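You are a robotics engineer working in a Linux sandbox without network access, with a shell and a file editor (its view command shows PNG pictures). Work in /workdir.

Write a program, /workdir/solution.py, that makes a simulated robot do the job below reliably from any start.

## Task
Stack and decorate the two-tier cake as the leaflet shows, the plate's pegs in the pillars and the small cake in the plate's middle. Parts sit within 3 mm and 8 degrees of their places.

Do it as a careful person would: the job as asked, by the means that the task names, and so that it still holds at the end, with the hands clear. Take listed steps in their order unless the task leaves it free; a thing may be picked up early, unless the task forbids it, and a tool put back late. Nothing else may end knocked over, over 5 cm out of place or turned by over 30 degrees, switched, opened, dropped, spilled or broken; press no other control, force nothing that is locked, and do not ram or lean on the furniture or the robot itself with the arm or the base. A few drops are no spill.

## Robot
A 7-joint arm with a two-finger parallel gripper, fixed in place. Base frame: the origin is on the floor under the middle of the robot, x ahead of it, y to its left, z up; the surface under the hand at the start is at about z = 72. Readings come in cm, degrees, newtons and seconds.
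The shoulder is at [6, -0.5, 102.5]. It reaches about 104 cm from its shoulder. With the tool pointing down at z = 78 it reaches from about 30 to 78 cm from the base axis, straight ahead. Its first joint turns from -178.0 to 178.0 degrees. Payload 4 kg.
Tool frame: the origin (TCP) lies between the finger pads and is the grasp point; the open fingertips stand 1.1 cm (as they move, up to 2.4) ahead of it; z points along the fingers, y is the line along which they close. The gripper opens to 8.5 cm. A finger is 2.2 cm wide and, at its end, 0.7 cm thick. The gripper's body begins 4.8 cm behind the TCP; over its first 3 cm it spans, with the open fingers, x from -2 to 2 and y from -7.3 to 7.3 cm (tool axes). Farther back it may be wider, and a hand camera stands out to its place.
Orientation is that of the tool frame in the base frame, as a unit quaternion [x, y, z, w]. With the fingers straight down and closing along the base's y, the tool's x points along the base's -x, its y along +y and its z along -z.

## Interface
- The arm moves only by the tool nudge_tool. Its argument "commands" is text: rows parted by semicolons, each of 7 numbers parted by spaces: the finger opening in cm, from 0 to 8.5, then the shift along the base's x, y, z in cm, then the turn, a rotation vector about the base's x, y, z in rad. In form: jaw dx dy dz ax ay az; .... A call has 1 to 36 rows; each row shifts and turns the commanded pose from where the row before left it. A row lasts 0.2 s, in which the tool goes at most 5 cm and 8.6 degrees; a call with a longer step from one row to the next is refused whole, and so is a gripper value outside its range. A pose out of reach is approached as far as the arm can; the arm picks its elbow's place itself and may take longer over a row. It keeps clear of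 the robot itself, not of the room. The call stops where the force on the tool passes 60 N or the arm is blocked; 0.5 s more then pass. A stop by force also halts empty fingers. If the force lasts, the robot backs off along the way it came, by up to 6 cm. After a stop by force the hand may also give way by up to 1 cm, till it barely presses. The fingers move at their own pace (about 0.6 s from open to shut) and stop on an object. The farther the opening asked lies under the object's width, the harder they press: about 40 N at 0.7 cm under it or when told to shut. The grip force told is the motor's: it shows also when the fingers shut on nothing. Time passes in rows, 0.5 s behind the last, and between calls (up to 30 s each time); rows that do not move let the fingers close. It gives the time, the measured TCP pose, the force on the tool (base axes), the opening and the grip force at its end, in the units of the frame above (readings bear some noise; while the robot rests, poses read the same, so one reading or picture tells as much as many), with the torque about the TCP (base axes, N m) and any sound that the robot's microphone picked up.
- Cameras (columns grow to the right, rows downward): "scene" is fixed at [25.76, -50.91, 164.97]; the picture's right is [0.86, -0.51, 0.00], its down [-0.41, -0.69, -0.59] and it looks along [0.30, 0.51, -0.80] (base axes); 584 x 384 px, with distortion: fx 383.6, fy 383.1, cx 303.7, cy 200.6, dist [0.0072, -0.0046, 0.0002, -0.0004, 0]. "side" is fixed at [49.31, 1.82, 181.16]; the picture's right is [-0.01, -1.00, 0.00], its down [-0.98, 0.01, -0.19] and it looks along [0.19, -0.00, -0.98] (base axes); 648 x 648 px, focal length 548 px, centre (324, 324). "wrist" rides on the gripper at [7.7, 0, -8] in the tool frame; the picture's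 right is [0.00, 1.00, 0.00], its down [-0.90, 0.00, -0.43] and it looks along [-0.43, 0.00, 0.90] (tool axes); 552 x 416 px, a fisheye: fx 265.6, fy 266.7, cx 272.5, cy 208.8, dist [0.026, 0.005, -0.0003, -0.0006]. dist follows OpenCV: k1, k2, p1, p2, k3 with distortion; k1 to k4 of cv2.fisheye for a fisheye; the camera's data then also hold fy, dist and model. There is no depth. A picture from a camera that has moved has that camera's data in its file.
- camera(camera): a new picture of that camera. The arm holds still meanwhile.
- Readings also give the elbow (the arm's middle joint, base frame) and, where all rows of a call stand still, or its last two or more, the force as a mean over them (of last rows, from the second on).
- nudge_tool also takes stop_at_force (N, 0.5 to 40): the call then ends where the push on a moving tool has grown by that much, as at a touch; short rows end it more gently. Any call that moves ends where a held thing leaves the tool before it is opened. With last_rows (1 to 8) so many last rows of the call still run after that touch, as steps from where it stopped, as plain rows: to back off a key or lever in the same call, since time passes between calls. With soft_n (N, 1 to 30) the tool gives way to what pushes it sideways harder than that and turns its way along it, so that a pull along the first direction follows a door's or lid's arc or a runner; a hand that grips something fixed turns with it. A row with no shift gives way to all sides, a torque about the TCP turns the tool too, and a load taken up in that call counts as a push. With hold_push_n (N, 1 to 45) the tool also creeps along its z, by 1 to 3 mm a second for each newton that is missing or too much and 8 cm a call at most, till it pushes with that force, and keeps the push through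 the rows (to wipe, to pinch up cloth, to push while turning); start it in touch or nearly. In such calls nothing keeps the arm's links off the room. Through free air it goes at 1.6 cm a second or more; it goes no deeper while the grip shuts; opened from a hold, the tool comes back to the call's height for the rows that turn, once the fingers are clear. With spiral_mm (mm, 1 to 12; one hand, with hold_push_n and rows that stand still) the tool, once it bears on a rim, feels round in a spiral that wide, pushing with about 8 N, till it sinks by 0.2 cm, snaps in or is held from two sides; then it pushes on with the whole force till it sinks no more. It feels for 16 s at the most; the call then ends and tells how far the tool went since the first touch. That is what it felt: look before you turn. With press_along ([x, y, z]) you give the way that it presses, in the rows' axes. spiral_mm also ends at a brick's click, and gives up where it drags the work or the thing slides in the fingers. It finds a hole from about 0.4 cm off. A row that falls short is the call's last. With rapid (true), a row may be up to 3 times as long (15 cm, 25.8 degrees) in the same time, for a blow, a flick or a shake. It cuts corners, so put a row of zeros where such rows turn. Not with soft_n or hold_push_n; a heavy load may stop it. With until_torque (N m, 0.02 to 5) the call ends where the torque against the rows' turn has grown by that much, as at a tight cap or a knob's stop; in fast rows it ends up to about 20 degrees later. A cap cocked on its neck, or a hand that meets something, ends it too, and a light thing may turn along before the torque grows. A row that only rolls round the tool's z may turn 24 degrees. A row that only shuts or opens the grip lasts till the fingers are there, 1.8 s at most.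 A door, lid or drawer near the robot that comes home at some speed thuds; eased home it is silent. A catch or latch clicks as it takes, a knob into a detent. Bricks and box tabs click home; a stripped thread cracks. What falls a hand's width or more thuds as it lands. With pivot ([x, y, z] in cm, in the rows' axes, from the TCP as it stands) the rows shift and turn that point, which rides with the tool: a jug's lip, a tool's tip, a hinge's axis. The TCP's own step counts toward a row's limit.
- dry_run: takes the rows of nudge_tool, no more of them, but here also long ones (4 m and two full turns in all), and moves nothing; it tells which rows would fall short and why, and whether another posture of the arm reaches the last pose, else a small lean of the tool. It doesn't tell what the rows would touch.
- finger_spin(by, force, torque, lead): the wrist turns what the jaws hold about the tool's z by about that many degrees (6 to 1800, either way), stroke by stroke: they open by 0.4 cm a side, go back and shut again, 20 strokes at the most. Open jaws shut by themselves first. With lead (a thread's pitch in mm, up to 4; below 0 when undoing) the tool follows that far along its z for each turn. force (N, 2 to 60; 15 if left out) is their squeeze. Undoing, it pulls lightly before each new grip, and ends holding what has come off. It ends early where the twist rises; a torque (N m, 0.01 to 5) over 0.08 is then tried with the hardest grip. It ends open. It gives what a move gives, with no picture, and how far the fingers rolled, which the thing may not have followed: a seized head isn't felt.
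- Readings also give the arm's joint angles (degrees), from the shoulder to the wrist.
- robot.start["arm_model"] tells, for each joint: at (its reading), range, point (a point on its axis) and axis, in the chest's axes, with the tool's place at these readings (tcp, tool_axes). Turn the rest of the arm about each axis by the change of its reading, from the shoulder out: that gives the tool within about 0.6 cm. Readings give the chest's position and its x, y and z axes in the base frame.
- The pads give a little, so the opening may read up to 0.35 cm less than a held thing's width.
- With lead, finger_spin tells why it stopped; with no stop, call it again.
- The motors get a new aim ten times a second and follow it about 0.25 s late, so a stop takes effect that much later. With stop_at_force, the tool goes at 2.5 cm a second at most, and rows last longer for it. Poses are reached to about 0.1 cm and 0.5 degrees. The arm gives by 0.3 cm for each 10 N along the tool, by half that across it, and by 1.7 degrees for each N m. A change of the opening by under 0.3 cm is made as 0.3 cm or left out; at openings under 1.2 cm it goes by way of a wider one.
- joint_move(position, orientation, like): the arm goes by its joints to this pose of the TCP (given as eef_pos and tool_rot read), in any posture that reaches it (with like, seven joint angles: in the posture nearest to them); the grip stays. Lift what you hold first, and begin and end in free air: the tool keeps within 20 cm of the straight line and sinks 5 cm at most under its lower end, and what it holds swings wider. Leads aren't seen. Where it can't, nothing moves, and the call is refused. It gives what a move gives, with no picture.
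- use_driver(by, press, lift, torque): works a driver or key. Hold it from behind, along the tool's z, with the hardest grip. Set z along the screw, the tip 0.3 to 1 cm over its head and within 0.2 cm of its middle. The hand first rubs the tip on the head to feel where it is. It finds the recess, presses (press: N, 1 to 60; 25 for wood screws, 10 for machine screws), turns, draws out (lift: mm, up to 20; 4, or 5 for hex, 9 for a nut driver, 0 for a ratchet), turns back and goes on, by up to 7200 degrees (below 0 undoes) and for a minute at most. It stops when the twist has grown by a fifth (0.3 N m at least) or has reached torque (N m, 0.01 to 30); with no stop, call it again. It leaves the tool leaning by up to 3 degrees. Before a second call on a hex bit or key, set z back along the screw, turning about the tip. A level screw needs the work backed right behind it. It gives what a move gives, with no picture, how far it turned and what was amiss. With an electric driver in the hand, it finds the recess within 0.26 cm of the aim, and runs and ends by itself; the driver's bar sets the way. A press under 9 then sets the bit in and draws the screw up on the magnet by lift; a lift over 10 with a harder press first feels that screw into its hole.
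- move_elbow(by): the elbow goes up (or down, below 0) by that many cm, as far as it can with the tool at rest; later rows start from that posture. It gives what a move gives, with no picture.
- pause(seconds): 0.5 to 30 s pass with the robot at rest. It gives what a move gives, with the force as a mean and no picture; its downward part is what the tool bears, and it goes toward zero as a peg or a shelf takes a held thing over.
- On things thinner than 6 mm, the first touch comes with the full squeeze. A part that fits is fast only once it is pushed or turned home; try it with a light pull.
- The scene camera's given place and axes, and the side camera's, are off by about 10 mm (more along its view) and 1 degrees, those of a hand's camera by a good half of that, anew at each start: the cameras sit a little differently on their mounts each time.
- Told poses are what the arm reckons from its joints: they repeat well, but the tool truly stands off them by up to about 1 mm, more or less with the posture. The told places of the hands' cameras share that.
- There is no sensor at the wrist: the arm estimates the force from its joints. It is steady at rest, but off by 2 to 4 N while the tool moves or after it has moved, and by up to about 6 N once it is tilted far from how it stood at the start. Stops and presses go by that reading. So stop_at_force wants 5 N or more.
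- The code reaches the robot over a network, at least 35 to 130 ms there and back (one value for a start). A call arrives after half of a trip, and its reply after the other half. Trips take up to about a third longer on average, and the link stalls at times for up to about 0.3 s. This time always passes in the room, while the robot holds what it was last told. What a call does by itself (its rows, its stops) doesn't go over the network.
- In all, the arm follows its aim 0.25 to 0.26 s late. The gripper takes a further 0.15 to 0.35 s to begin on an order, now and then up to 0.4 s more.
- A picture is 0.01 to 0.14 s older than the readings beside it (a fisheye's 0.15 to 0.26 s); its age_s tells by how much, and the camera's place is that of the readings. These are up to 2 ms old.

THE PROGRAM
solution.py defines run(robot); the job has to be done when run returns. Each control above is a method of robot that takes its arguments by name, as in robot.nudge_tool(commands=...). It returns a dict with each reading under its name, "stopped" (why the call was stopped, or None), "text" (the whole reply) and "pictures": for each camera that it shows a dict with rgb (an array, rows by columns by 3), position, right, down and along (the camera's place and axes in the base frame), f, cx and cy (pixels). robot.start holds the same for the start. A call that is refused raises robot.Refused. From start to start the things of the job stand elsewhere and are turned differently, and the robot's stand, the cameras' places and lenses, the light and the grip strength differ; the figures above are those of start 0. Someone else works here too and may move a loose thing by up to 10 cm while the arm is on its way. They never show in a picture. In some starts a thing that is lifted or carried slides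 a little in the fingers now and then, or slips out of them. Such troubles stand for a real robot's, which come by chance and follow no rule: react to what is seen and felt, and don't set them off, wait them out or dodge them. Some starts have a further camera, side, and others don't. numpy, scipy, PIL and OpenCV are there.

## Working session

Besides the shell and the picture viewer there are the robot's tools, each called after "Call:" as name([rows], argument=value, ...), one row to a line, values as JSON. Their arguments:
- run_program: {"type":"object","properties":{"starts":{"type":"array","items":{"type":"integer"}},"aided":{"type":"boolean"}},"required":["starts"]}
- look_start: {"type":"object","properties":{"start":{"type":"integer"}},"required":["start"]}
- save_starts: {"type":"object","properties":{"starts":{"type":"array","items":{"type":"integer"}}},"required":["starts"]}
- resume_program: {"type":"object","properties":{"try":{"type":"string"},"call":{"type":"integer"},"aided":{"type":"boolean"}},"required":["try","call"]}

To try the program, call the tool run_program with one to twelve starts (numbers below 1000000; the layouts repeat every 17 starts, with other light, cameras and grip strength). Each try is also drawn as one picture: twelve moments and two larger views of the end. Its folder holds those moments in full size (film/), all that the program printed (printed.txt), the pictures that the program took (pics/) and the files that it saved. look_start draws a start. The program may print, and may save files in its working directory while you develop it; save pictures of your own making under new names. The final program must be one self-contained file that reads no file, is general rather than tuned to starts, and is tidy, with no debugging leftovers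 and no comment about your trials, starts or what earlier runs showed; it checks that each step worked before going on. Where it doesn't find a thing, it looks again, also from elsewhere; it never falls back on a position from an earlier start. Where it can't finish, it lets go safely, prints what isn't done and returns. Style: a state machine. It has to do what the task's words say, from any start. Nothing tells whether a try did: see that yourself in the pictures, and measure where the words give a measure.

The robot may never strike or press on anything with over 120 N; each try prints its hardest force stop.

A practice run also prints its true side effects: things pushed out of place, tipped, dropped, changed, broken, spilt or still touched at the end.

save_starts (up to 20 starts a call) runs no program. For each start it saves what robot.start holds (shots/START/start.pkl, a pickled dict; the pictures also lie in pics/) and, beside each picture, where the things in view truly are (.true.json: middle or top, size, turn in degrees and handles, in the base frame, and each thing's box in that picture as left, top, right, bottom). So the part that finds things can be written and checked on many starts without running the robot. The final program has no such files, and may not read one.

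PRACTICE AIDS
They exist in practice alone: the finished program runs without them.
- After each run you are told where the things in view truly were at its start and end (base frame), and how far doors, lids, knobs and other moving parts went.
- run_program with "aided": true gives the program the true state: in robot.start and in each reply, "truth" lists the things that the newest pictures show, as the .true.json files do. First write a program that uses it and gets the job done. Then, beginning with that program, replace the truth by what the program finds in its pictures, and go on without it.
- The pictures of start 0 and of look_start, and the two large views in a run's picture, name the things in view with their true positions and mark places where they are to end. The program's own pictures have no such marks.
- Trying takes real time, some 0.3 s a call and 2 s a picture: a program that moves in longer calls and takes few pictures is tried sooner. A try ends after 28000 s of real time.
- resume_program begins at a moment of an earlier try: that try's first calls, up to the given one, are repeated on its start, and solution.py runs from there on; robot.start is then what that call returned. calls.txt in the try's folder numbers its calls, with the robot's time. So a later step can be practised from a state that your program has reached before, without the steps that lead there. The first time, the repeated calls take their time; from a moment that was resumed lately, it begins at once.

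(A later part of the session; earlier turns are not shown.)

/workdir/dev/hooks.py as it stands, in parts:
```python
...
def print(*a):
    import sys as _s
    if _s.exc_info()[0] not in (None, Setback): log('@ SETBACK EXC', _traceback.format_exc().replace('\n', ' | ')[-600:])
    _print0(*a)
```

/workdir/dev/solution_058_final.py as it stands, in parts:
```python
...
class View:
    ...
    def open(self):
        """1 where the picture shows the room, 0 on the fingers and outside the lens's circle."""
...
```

```bash
cd /workdir && md5sum solution.py dev/solution_058_final.py && wc -l solution.py && python3 -c "import ast;ast.parse(open('solution.py').read());print('ok')"
```

```text
c1faa6b0a4d052b96117f21ec441b9ed  solution.py
e4e5d0c6b5850b3a6388d0946e2f96a2  dev/solution_058_final.py
2505 solution.py
ok
```

Call:
run_program(starts=[127,128,129,130])

```text
start 127: the program ran to its end; ended at 1034 s after 700 calls; force stops 0; side effects: none; picture: runs/060_start127/film.png
truly, at the start (base frame, cm): large iced cake middle [51.8, -3.8, 76.8], turned 87.0 degrees; cake pillar middle [56.2, 29.0, 74.1], turned 142.0 degrees; cake pillar middle [57.9, 22.6, 74.1], turned -16.0 degrees; cake pillar middle [51.2, 15.8, 74.1], turned 122.0 degrees; cake pillar middle [56.4, 9.7, 74.1], turned -59.0 degrees; sugar rose middle [50.8, -35.1, 75.3], turned 97.0 degrees; separator plate middle [41.9, 21.7, 73.7], turned -55.0 degrees; small iced cake middle [56.3, -24.9, 75.6], turned 157.0 degrees; sugar wreath middle [58.1, -37.2, 73.6], turned -27.0 degrees; heart topper middle [41.7, -38.9, 73.3], turned 171.0 degrees; two-tier cake leaflet middle [82.4, 10.2, 100.6], turned -85.0 degrees; green prep board middle [49.1, -3.5, 73.6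], turned -92.0 degrees
truly, at the end (base frame, cm): large iced cake middle [52.0, -3.4, 76.8], turned 87.0 degrees; cake pillar middle [48.8, 0.2, 82.7], turned 51.0 degrees; cake pillar middle [48.5, -6.6, 82.7], turned 157.0 degrees; cake pillar middle [55.3, -6.9, 82.7], turned -26.0 degrees; cake pillar middle [55.6, -0.1, 82.7], turned 159.0 degrees; sugar rose middle [52.0, -3.3, 81.0], turned 139.0 degrees; separator plate middle [52.1, -3.4, 86.4], turned -92.0 degrees; small iced cake middle [52.1, -3.4, 89.8], turned 176.0 degrees; sugar wreath middle [52.1, -3.4, 93.1], turned 6.0 degrees; heart topper middle [52.1, -3.4, 94.2], turned 176.0 degrees; two-tier cake leaflet middle [82.4, 10.2, 100.6], turned -85.0 degrees; green prep board middle [49.3, -3.0, 73.6], turned -92.0 degrees
truly, parts that move: pasta roller crank turns from 0 (shut) to 360 (open) degrees: -0 at the start, -0 to -0 on the way, -0 at the end; cooking apple basket slides from 0 (shut) to 250 (open) mm: 0 at the start, 0 to 0 on the way, 0 at the end; pasta roller front roll turns from 0 (shut) to 360 (open) degrees: 0 at the start, 0 to 0 on the way, 0 at the end; pasta roller back roll turns from 0 (shut) to 360 (open) degrees: -0 at the start, -0 to -0 on the way, -0 at the end
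The cake is stacked and decorated.

start 128: the program ran to its end; ended at 1124 s after 740 calls; force stops 0; side effects: none; picture: runs/060_start128/film.png
truly, at the start (base frame, cm): large iced cake middle [57.5, -2.5, 76.8], turned -90.0 degrees; cake pillar middle [68.5, 29.0, 77.2], turned -90.0 degrees; cake pillar middle [62.6, 31.7, 74.0], turned -156.0 degrees; cake pillar middle [64.3, 18.2, 74.1], turned 150.0 degrees; cake pillar middle [69.5, 15.4, 74.1], turned -59.0 degrees; sugar rose middle [69.0, -27.9, 75.3], turned -109.0 degrees; separator plate middle [50.7, 21.1, 73.7], turned 166.0 degrees; small iced cake middle [43.1, -29.1, 75.6], turned -174.0 degrees; sugar wreath middle [68.2, -35.6, 73.6], turned -180.0 degrees; heart topper middle [63.8, -22.7, 73.7], turned 171.0 degrees; green prep board middle [59.0, -2.5, 73.6], turned -90.0 degrees
truly, at the end (base frame, cm): large iced cake middle [57.7, -2.3, 76.8], turned -90.0 degrees; cake pillar middle [61.2, -5.7, 82.7], turned -76.0 degrees; cake pillar middle [61.1, 1.1, 82.7], turned 42.0 degrees; cake pillar middle [54.4, -5.8, 82.7], turned 113.0 degrees; cake pillar middle [54.3, 1.0, 82.7], turned 60.0 degrees; sugar rose middle [57.7, -2.3, 81.0], turned -131.0 degrees; separator plate middle [57.7, -2.3, 86.4], turned -180.0 degrees; small iced cake middle [57.6, -2.2, 89.8], turned -177.0 degrees; sugar wreath middle [57.7, -2.2, 93.1], turned -180.0 degrees; heart topper middle [57.6, -2.2, 94.2], turned -1.0 degrees; two-tier cake leaflet middle [93.3, 4.9, 100.6], turned -85.0 degrees; green prep board middle [59.2, -2.3, 73.6], turned -90.0 degrees
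truly, parts that move: pasta roller crank turns from 0 (shut) to 360 (open) degrees: -0 at the start, -0 to -0 on the way, -0 at the end; cooking apple basket slides from 0 (shut) to 250 (open) mm: 0 at the start, 0 to 0 on the way, 0 at the end; pasta roller front roll turns from 0 (shut) to 360 (open) degrees: 0 at the start, 0 to 0 on the way, 0 at the end; pasta roller back roll turns from 0 (shut) to 360 (open) degrees: -0 at the start, -0 to -0 on the way, -0 at the end
The cake is stacked and decorated.

start 129: the program ran to its end; ended at 1203 s after 814 calls; force stops 0; side effects: none; picture: runs/060_start129/film.png
truly, at the start (base frame, cm): large iced cake middle [61.5, -0.2, 76.8], turned 172.0 degrees; cake pillar middle [62.2, 31.3, 77.2], turned -89.0 degrees; cake pillar middle [54.9, 18.7, 74.1], turned 32.0 degrees; cake pillar middle [66.6, 19.1, 74.1], turned -22.0 degrees; cake pillar middle [58.8, 26.2, 74.1], turned -111.0 degrees; sugar rose middle [48.1, -16.5, 75.3], turned -34.0 degrees; separator plate middle [42.8, 24.5, 73.7], turned -48.0 degrees; small iced cake middle [45.6, -30.3, 75.6], turned -98.0 degrees; sugar wreath middle [40.1, -18.9, 73.6], turned 88.0 degrees; heart topper middle [61.9, -24.9, 73.7], turned -23.0 degrees; green prep board middle [53.5, -0.4, 73.6], turned -89.0 degrees
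truly, at the end (base frame, cm): large iced cake middle [61.5, 0.0, 76.8], turned 172.0 degrees; cake pillar middle [58.7, 3.9, 82.7], turned -132.0 degrees; cake pillar middle [65.4, 2.9, 82.7], turned 69.0 degrees; cake pillar middle [57.7, -2.8, 82.7], turned -15.0 degrees; cake pillar middle [64.5, -3.8, 82.7], turned 100.0 degrees; sugar rose middle [61.6, 0.0, 81.0], turned 19.0 degrees; separator plate middle [61.7, 0.0, 86.4], turned -98.0 degrees; small iced cake middle [61.6, 0.0, 89.8], turned -111.0 degrees; sugar wreath middle [61.6, 0.1, 93.1], turned 124.0 degrees; heart topper middle [61.6, 0.0, 94.2], turned 172.0 degrees; two-tier cake leaflet middle [88.6, 8.2, 100.7], turned -80.0 degrees; pasta roller crank middle [85.3, -24.5, 92.8], turned to -0.0 degrees (shut 0.0, open 360.0); green prep board middle [53.5, -0.2, 73.6], turned -89.0 degrees
truly, parts that move: pasta roller crank turns from 0 (shut) to 360 (open) degrees: -0 at the start, -0 to -0 on the way, -0 at the end; pasta roller front roll turns from 0 (shut) to 360 (open) degrees: 0 at the start, 0 to 0 on the way, 0 at the end; pasta roller back roll turns from 0 (shut) to 360 (open) degrees: -0 at the start, -0 to -0 on the way, -0 at the end; cooking apple basket slides from 0 (shut) to 250 (open) mm: 0 at the start, 0 to 0 on the way, 0 at the end
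The cake is stacked and decorated.

start 130: the program ran to its end; ended at 1399 s after 988 calls; force stops 0; side effects: none; picture: runs/060_start130/film.png
truly, at the start (base frame, cm): large iced cake middle [58.5, -8.5, 76.8], turned 87.0 degrees; cake pillar middle [72.1, -8.5, 74.1], turned 8.0 degrees; cake pillar middle [75.0, 17.7, 74.1], turned 1.0 degrees; cake pillar middle [74.3, 7.8, 74.1], turned -66.0 degrees; cake pillar middle [71.9, 12.7, 74.1], turned 28.0 degrees; sugar rose middle [75.0, -1.3, 75.3], turned 144.0 degrees; separator plate middle [54.0, 16.0, 73.7], turned -101.0 degrees; small iced cake middle [53.7, -29.5, 75.6], turned -125.0 degrees; sugar wreath middle [73.6, -42.6, 73.6], turned 6.0 degrees; heart topper middle [74.0, -22.5, 73.7], turned 41.0 degrees; green prep board middle [67.6, -8.3, 73.6], turned -88.0 degrees
truly, at the end (base frame, cm): large iced cake middle [59.1, -8.3, 76.8], turned 88.0 degrees; cake pillar middle [55.8, -4.8, 82.7], turned 64.0 degrees; cake pillar middle [55.5, -11.6, 82.7], turned 140.0 degrees; cake pillar middle [62.6, -5.1, 82.7], turned 56.0 degrees; cake pillar middle [62.3, -11.9, 82.7], turned 155.0 degrees; sugar rose middle [59.0, -8.4, 81.0], turned -174.0 degrees; separator plate middle [59.0, -8.4, 86.4], turned -92.0 degrees; small iced cake middle [59.0, -8.3, 89.8], turned -121.0 degrees; sugar wreath middle [59.0, -8.4, 93.1], turned -3.0 degrees; heart topper middle [59.0, -8.3, 94.2], turned -3.0 degrees
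truly, parts that move: pasta roller crank turns from 0 (shut) to 360 (open) degrees: -0 at the start, -0 to -0 on the way, -0 at the end; cooking apple basket slides from 0 (shut) to 250 (open) mm: 0 at the start, 0 to 0 on the way, 0 at the end
Setback: the plate has slid in the fingers.
Setback: the wreath has slid in the fingers.
The cake is stacked and decorated.
```

Call:
run_program(starts=[131,132,133,134,135,136])

```text
start 131: the program ran to its end; ended at 1277 s after 867 calls; force stops 0; side effects: none; picture: runs/061_start131/film.png
truly, at the start (base frame, cm): large iced cake middle [61.5, -6.4, 76.8], turned -93.0 degrees; cake pillar middle [66.9, 9.5, 74.1], turned 156.0 degrees; cake pillar middle [71.5, 17.5, 74.1], turned -37.0 degrees; cake pillar middle [73.7, 12.4, 77.2], turned -93.0 degrees; cake pillar middle [71.0, 7.4, 74.1], turned 8.0 degrees; sugar rose middle [49.0, -28.6, 75.3], turned -24.0 degrees; separator plate middle [53.1, 15.0, 73.7], turned -117.0 degrees; small iced cake middle [59.9, -38.1, 75.6], turned -99.0 degrees; sugar wreath middle [70.5, -32.0, 73.6], turned -93.0 degrees; heart topper middle [65.0, -23.3, 73.7], turned 121.0 degrees
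truly, at the end (base frame, cm): large iced cake middle [61.6, -6.2, 76.8], turned -94.0 degrees; cake pillar middle [58.0, -9.4, 82.7], turned 18.0 degrees; cake pillar middle [65.3, -3.0, 82.7], turned 63.0 degrees; cake pillar middle [64.8, -9.8, 82.7], turned -48.0 degrees; cake pillar middle [58.5, -2.6, 82.7], turned 62.0 degrees; sugar rose middle [61.6, -6.2, 81.0], turned 19.0 degrees; separator plate middle [61.6, -6.3, 86.4], turned 177.0 degrees; small iced cake middle [61.6, -6.3, 89.8], turned -94.0 degrees; sugar wreath middle [61.6, -6.3, 93.1], turned -81.0 degrees; heart topper middle [61.6, -6.3, 94.2], turned -4.0 degrees; green prep board middle [63.0, -6.3, 73.6], turned -93.0 degrees
truly, parts that move: pasta roller crank turns from 0 (shut) to 360 (open) degrees: -0 at the start, -0 to -0 on the way, -0 at the end; cooking apple basket slides from 0 (shut) to 250 (open) mm: 0 at the start, 0 to 0 on the way, 0 at the end
The cake is stacked and decorated.

start 132: the program ran to its end; ended at 1199 s after 818 calls; force stops 0; side effects: none; picture: runs/061_start132/film.png
truly, at the start (base frame, cm): large iced cake middle [54.2, -9.8, 76.8], turned 150.0 degrees; cake pillar middle [36.7, 6.7, 74.1], turned 92.0 degrees; cake pillar middle [59.4, 15.4, 77.2], turned -89.0 degrees; cake pillar middle [54.7, 15.8, 74.1], turned 3.0 degrees; cake pillar middle [36.3, 2.5, 74.1], turned -72.0 degrees; sugar rose middle [43.4, -29.2, 75.3], turned -36.0 degrees; separator plate middle [39.0, 19.9, 73.7], turned -20.0 degrees; small iced cake middle [35.0, -42.1, 75.6], turned -135.0 degrees; sugar wreath middle [59.8, -34.3, 73.6], turned -173.0 degrees; heart topper middle [52.9, -39.1, 73.7], turned -18.0 degrees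; green prep board middle [48.7, -10.3, 73.6], turned -89.0 degrees; two-tier cake leaflet middle [82.5, -1.7, 100.6], turned -89.0 degrees
truly, at the end (base frame, cm): large iced cake middle [54.2, -9.8, 76.8], turned 150.0 degrees; cake pillar middle [53.0, -5.1, 82.7], turned 52.0 degrees; cake pillar middle [58.9, -8.5, 82.7], turned -153.0 degrees; cake pillar middle [55.5, -14.4, 82.7], turned 106.0 degrees; cake pillar middle [49.6, -11.0, 82.7], turned 92.0 degrees; sugar rose middle [54.3, -9.8, 81.0], turned -16.0 degrees; separator plate middle [54.2, -9.8, 86.4], turned -30.0 degrees; small iced cake middle [54.2, -9.8, 89.8], turned -143.0 degrees; sugar wreath middle [54.3, -9.7, 93.1], turned -119.0 degrees; heart topper middle [54.2, -9.8, 94.2], turned 150.0 degrees; two-tier cake leaflet middle [82.5, -1.7, 100.6], turned -89.0 degrees; pasta roller crank middle [80.3, -34.5, 92.8], turned to -0.0 degrees (shut 0.0, open 360.0); green prep board middle [48.7, -10.2, 73.6], turned -89.0 degrees
truly, parts that move: pasta roller crank turns from 0 (shut) to 360 (open) degrees: -0 at the start, -0 to -0 on the way, -0 at the end; cooking apple basket slides from 0 (shut) to 250 (open) mm: 0 at the start, 0 to 0 on the way, 0 at the end
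Setback: the pillar has slid in the fingers.
Setback: the fingers met something beside the wreath.
Setback: the heart misses its hole.
The cake is stacked and decorated.

start 133: the program ran to its end; ended at 2108 s after 1368 calls; force stops 0; side effects: none; picture: runs/061_start133/film.png
truly, at the start (base frame, cm): large iced cake middle [51.9, -7.7, 76.8], turned -90.0 degrees; cake pillar middle [62.5, 7.8, 74.1], turned 138.0 degrees; cake pillar middle [64.3, 17.9, 77.2], turned -90.0 degrees; cake pillar middle [59.3, 26.7, 74.0], turned -177.0 degrees; cake pillar middle [59.8, 19.0, 74.1], turned -28.0 degrees; sugar rose middle [52.0, -33.4, 75.3], turned 98.0 degrees; separator plate middle [42.9, 18.3, 73.7], turned 124.0 degrees; small iced cake middle [40.4, -37.2, 75.6], turned -153.0 degrees; sugar wreath middle [59.2, -31.4, 73.6], turned -45.0 degrees; heart topper middle [64.0, -22.1, 76.9], turned -90.0 degrees; green prep board middle [53.4, -7.6, 73.6], turned -90.0 degrees
truly, at the end (base frame, cm): large iced cake middle [52.1, -7.6, 76.8], turned -89.0 degrees; cake pillar middle [48.7, -4.2, 82.7], turned 15.0 degrees; cake pillar middle [55.5, -4.2, 82.7], turned -134.0 degrees; cake pillar middle [55.5, -11.0, 82.7], turned 124.0 degrees; cake pillar middle [48.8, -11.0, 82.7], turned 155.0 degrees; sugar rose middle [52.1, -7.6, 81.0], turned 157.0 degrees; separator plate middle [52.2, -7.5, 86.4], turned 90.0 degrees; small iced cake middle [52.2, -7.5, 89.8], turned -146.0 degrees; sugar wreath middle [52.2, -7.5, 93.1], turned -26.0 degrees; heart topper middle [64.2, -22.0, 76.9], turned -90.0 degrees; green prep board middle [53.6, -7.6, 73.6], turned -90.0 degrees; two-tier cake leaflet middle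 [88.6, -1.9, 100.6], turned -90.0 degrees; pasta roller crank middle [85.3, -34.5, 92.8], turned to -0.0 degrees (shut 0.0, open 360.0)
truly, parts that move: pasta roller crank turns from 0 (shut) to 360 (open) degrees: -0 at the start, -0 to -0 on the way, -0 at the end; pasta roller back roll turns from 0 (shut) to 360 (open) degrees: -0 at the start, -0 to -0 on the way, -0 at the end; pasta roller front roll turns from 0 (shut) to 360 (open) degrees: 0 at the start, 0 to 0 on the way, 0 at the end; cooking apple basket slides from 0 (shut) to 250 (open) mm: 0 at the start, 0 to 0 on the way, 0 at the end
Setback: the rose has slid in the fingers.
Setback: the pillar has slid in the fingers.
Setback: the pillar has slid in the fingers.
Setback: there is no clear way to a pose.
Setback: there is no clear way to a pose.
Setback: there is no clear way to a pose.
Setback: there is no clear way to a pose.
Setback: there is no clear way to a pose.
Setback: there is no clear way to a pose.
Setback: there is no clear way to a pose.
Setback: there is no clear way to a pose.
Setback: there is no clear way to a pose.
Setback: there is no clear way to a pose.
Setback: there is no clear way to a pose.
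Setback: there is no clear way to a pose.
Setback: there is no clear way to a pose.
Setback: there is no clear way to a pose.
Setback: there is no clear way to a pose.
Not done: heart.

start 134: the program ran to its end; ended at 1322 s after 874 calls; force stops 0; side effects: none; picture: runs/061_start134/film.png
truly, at the start (base frame, cm): large iced cake middle [57.5, 2.5, 76.8], turned -90.0 degrees; cake pillar middle [68.0, 28.1, 74.1], turned 20.0 degrees; cake pillar middle [68.4, 36.5, 74.1], turned -85.0 degrees; cake pillar middle [62.4, 22.6, 74.1], turned -66.0 degrees; cake pillar middle [61.8, 31.9, 74.1], turned -77.0 degrees; sugar rose middle [56.5, -34.2, 74.3], turned -107.0 degrees; separator plate middle [44.4, 29.5, 73.7], turned -132.0 degrees; small iced cake middle [48.2, -24.8, 75.6], turned -7.0 degrees; sugar wreath middle [63.8, -22.4, 73.6], turned -126.0 degrees; heart topper middle [69.1, -30.5, 73.7], turned -88.0 degrees
truly, at the end (base frame, cm): large iced cake middle [57.7, 2.9, 76.8], turned -90.0 degrees; cake pillar middle [54.4, -0.5, 82.7], turned -80.0 degrees; cake pillar middle [54.4, 6.3, 82.7], turned 173.0 degrees; cake pillar middle [61.2, -0.5, 82.7], turned 112.0 degrees; cake pillar middle [61.1, 6.3, 82.7], turned 22.0 degrees; sugar rose middle [57.7, 2.8, 81.0], turned -115.0 degrees; separator plate middle [57.8, 2.9, 86.4], turned -180.0 degrees; small iced cake middle [57.8, 3.0, 89.8], turned 1.0 degrees; sugar wreath middle [57.8, 3.1, 93.1], turned -77.0 degrees; heart topper middle [57.8, 3.0, 94.2], turned -180.0 degrees; green prep board middle [59.2, 2.9, 73.6], turned -90.0 degrees
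truly, parts that move: pasta roller crank turns from 0 (shut) to 360 (open) degrees: -0 at the start, -0 to -0 on the way, -0 at the end; cooking apple basket slides from 0 (shut) to 250 (open) mm: 0 at the start, 0 to 0 on the way, 0 at the end; pasta roller front roll turns from 0 (shut) to 360 (open) degrees: 0 at the start, 0 to 0 on the way, 0 at the end; pasta roller back roll turns from 0 (shut) to 360 (open) degrees: -0 at the start, -0 to -0 on the way, -0 at the end
Setback: the pillar has slid in the fingers.
The cake is stacked and decorated.

start 135: the program ran to its end; ended at 1403 s after 883 calls; force stops 0; side effects: none; picture: runs/061_start135/film.png
truly, at the start (base frame, cm): large iced cake middle [50.8, -10.6, 76.8], turned -91.0 degrees; cake pillar middle [51.4, 14.4, 74.1], turned 147.0 degrees; cake pillar middle [53.6, 22.8, 74.0], turned 175.0 degrees; cake pillar middle [59.2, 11.0, 74.1], turned 125.0 degrees; cake pillar middle [57.8, 22.2, 74.1], turned -8.0 degrees; sugar rose middle [58.3, -25.2, 75.3], turned 58.0 degrees; separator plate middle [39.8, 9.4, 73.7], turned 83.0 degrees; small iced cake middle [46.4, -39.3, 75.6], turned -55.0 degrees; sugar wreath middle [62.6, -43.8, 73.6], turned -52.0 degrees; heart topper middle [50.2, -29.7, 73.7], turned -92.0 degrees; green prep board middle [52.3, -10.6, 73.6], turned -91.0 degrees
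truly, at the end (base frame, cm): large iced cake middle [51.0, -10.2, 76.8], turned -91.0 degrees; cake pillar middle [54.3, -13.6, 82.7], turned 107.0 degrees; cake pillar middle [54.4, -6.9, 82.7], turned 25.0 degrees; cake pillar middle [47.6, -6.7, 82.7], turned 54.0 degrees; cake pillar middle [47.5, -13.5, 82.7], turned 153.0 degrees; sugar rose middle [50.9, -10.2, 81.0], turned 58.0 degrees; separator plate middle [51.0, -10.1, 86.4], turned 89.0 degrees; small iced cake middle [51.0, -10.0, 89.8], turned -47.0 degrees; sugar wreath middle [51.0, -10.1, 93.1], turned -27.0 degrees; heart topper middle [51.0, -10.1, 94.2], turned -1.0 degrees; green prep board middle [52.5, -10.2, 73.6], turned -91.0 degrees
truly, parts that move: pasta roller crank turns from 0 (shut) to 360 (open) degrees: -0 at the start, -0 to -0 on the way, -0 at the end; pasta roller front roll turns from 0 (shut) to 360 (open) degrees: 0 at the start, 0 to 0 on the way, 0 at the end; cooking apple basket slides from 0 (shut) to 250 (open) mm: 0 at the start, 0 to 0 on the way, 0 at the end
Setback: the pillar has slid in the fingers.
Setback: the pillar does not go in.
Setback: the pillar has slid in the fingers.
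Setback: the pillar does not go in.
The cake is stacked and decorated.

start 136: the program ran to its end; ended at 1265 s after 877 calls; force stops 0; side effects: none; picture: runs/061_start136/film.png
truly, at the start (base frame, cm): large iced cake middle [72.5, -3.7, 76.8], turned -4.0 degrees; cake pillar middle [70.9, 10.8, 74.1], turned 157.0 degrees; cake pillar middle [68.9, 21.9, 74.1], turned -133.0 degrees; cake pillar middle [57.8, -6.9, 74.1], turned -88.0 degrees; cake pillar middle [52.1, -4.7, 74.1], turned 131.0 degrees; sugar rose middle [59.0, -26.9, 75.3], turned 50.0 degrees; separator plate middle [50.0, 21.4, 73.7], turned -135.0 degrees; small iced cake middle [58.4, -39.6, 75.6], turned -118.0 degrees; sugar wreath middle [73.0, -36.6, 73.6], turned 149.0 degrees; heart topper middle [52.2, -19.8, 73.7], turned 122.0 degrees; green prep board middle [64.4, -3.0, 73.6], turned -90.0 degrees
truly, at the end (base frame, cm): large iced cake middle [72.7, -3.6, 76.8], turned -4.0 degrees; cake pillar middle [75.9, -7.2, 82.7], turned 157.0 degrees; cake pillar middle [76.3, -0.4, 82.7], turned 50.0 degrees; cake pillar middle [69.5, 0.0, 82.7], turned 98.0 degrees; cake pillar middle [69.1, -6.7, 82.7], turned 140.0 degrees; sugar rose middle [72.6, -3.6, 81.0], turned 115.0 degrees; separator plate middle [72.7, -3.5, 86.4], turned 176.0 degrees; small iced cake middle [72.8, -3.5, 89.8], turned -147.0 degrees; sugar wreath middle [72.8, -3.5, 93.1], turned 171.0 degrees; heart topper middle [72.8, -3.5, 94.2], turned 86.0 degrees; two-tier cake leaflet middle [95.7, 3.1, 100.5], turned -93.0 degrees; green prep board middle [64.4, -2.8, 73.6], turned -90.0 degrees; pasta roller crank middle [95.3, -29.5, 92.8], turned to -0.0 degrees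 (shut 0.0, open 360.0)
truly, parts that move: pasta roller crank turns from 0 (shut) to 360 (open) degrees: -0 at the start, -0 to -0 on the way, -0 at the end; pasta roller front roll turns from 0 (shut) to 360 (open) degrees: 0 at the start, 0 to 0 on the way, 0 at the end; cooking apple basket slides from 0 (shut) to 250 (open) mm: 0 at the start, 0 to 0 on the way, 0 at the end
Setback: the pillar does not go in.
Setback: the hand met something beside the small cake.
The cake is stacked and decorated.
```

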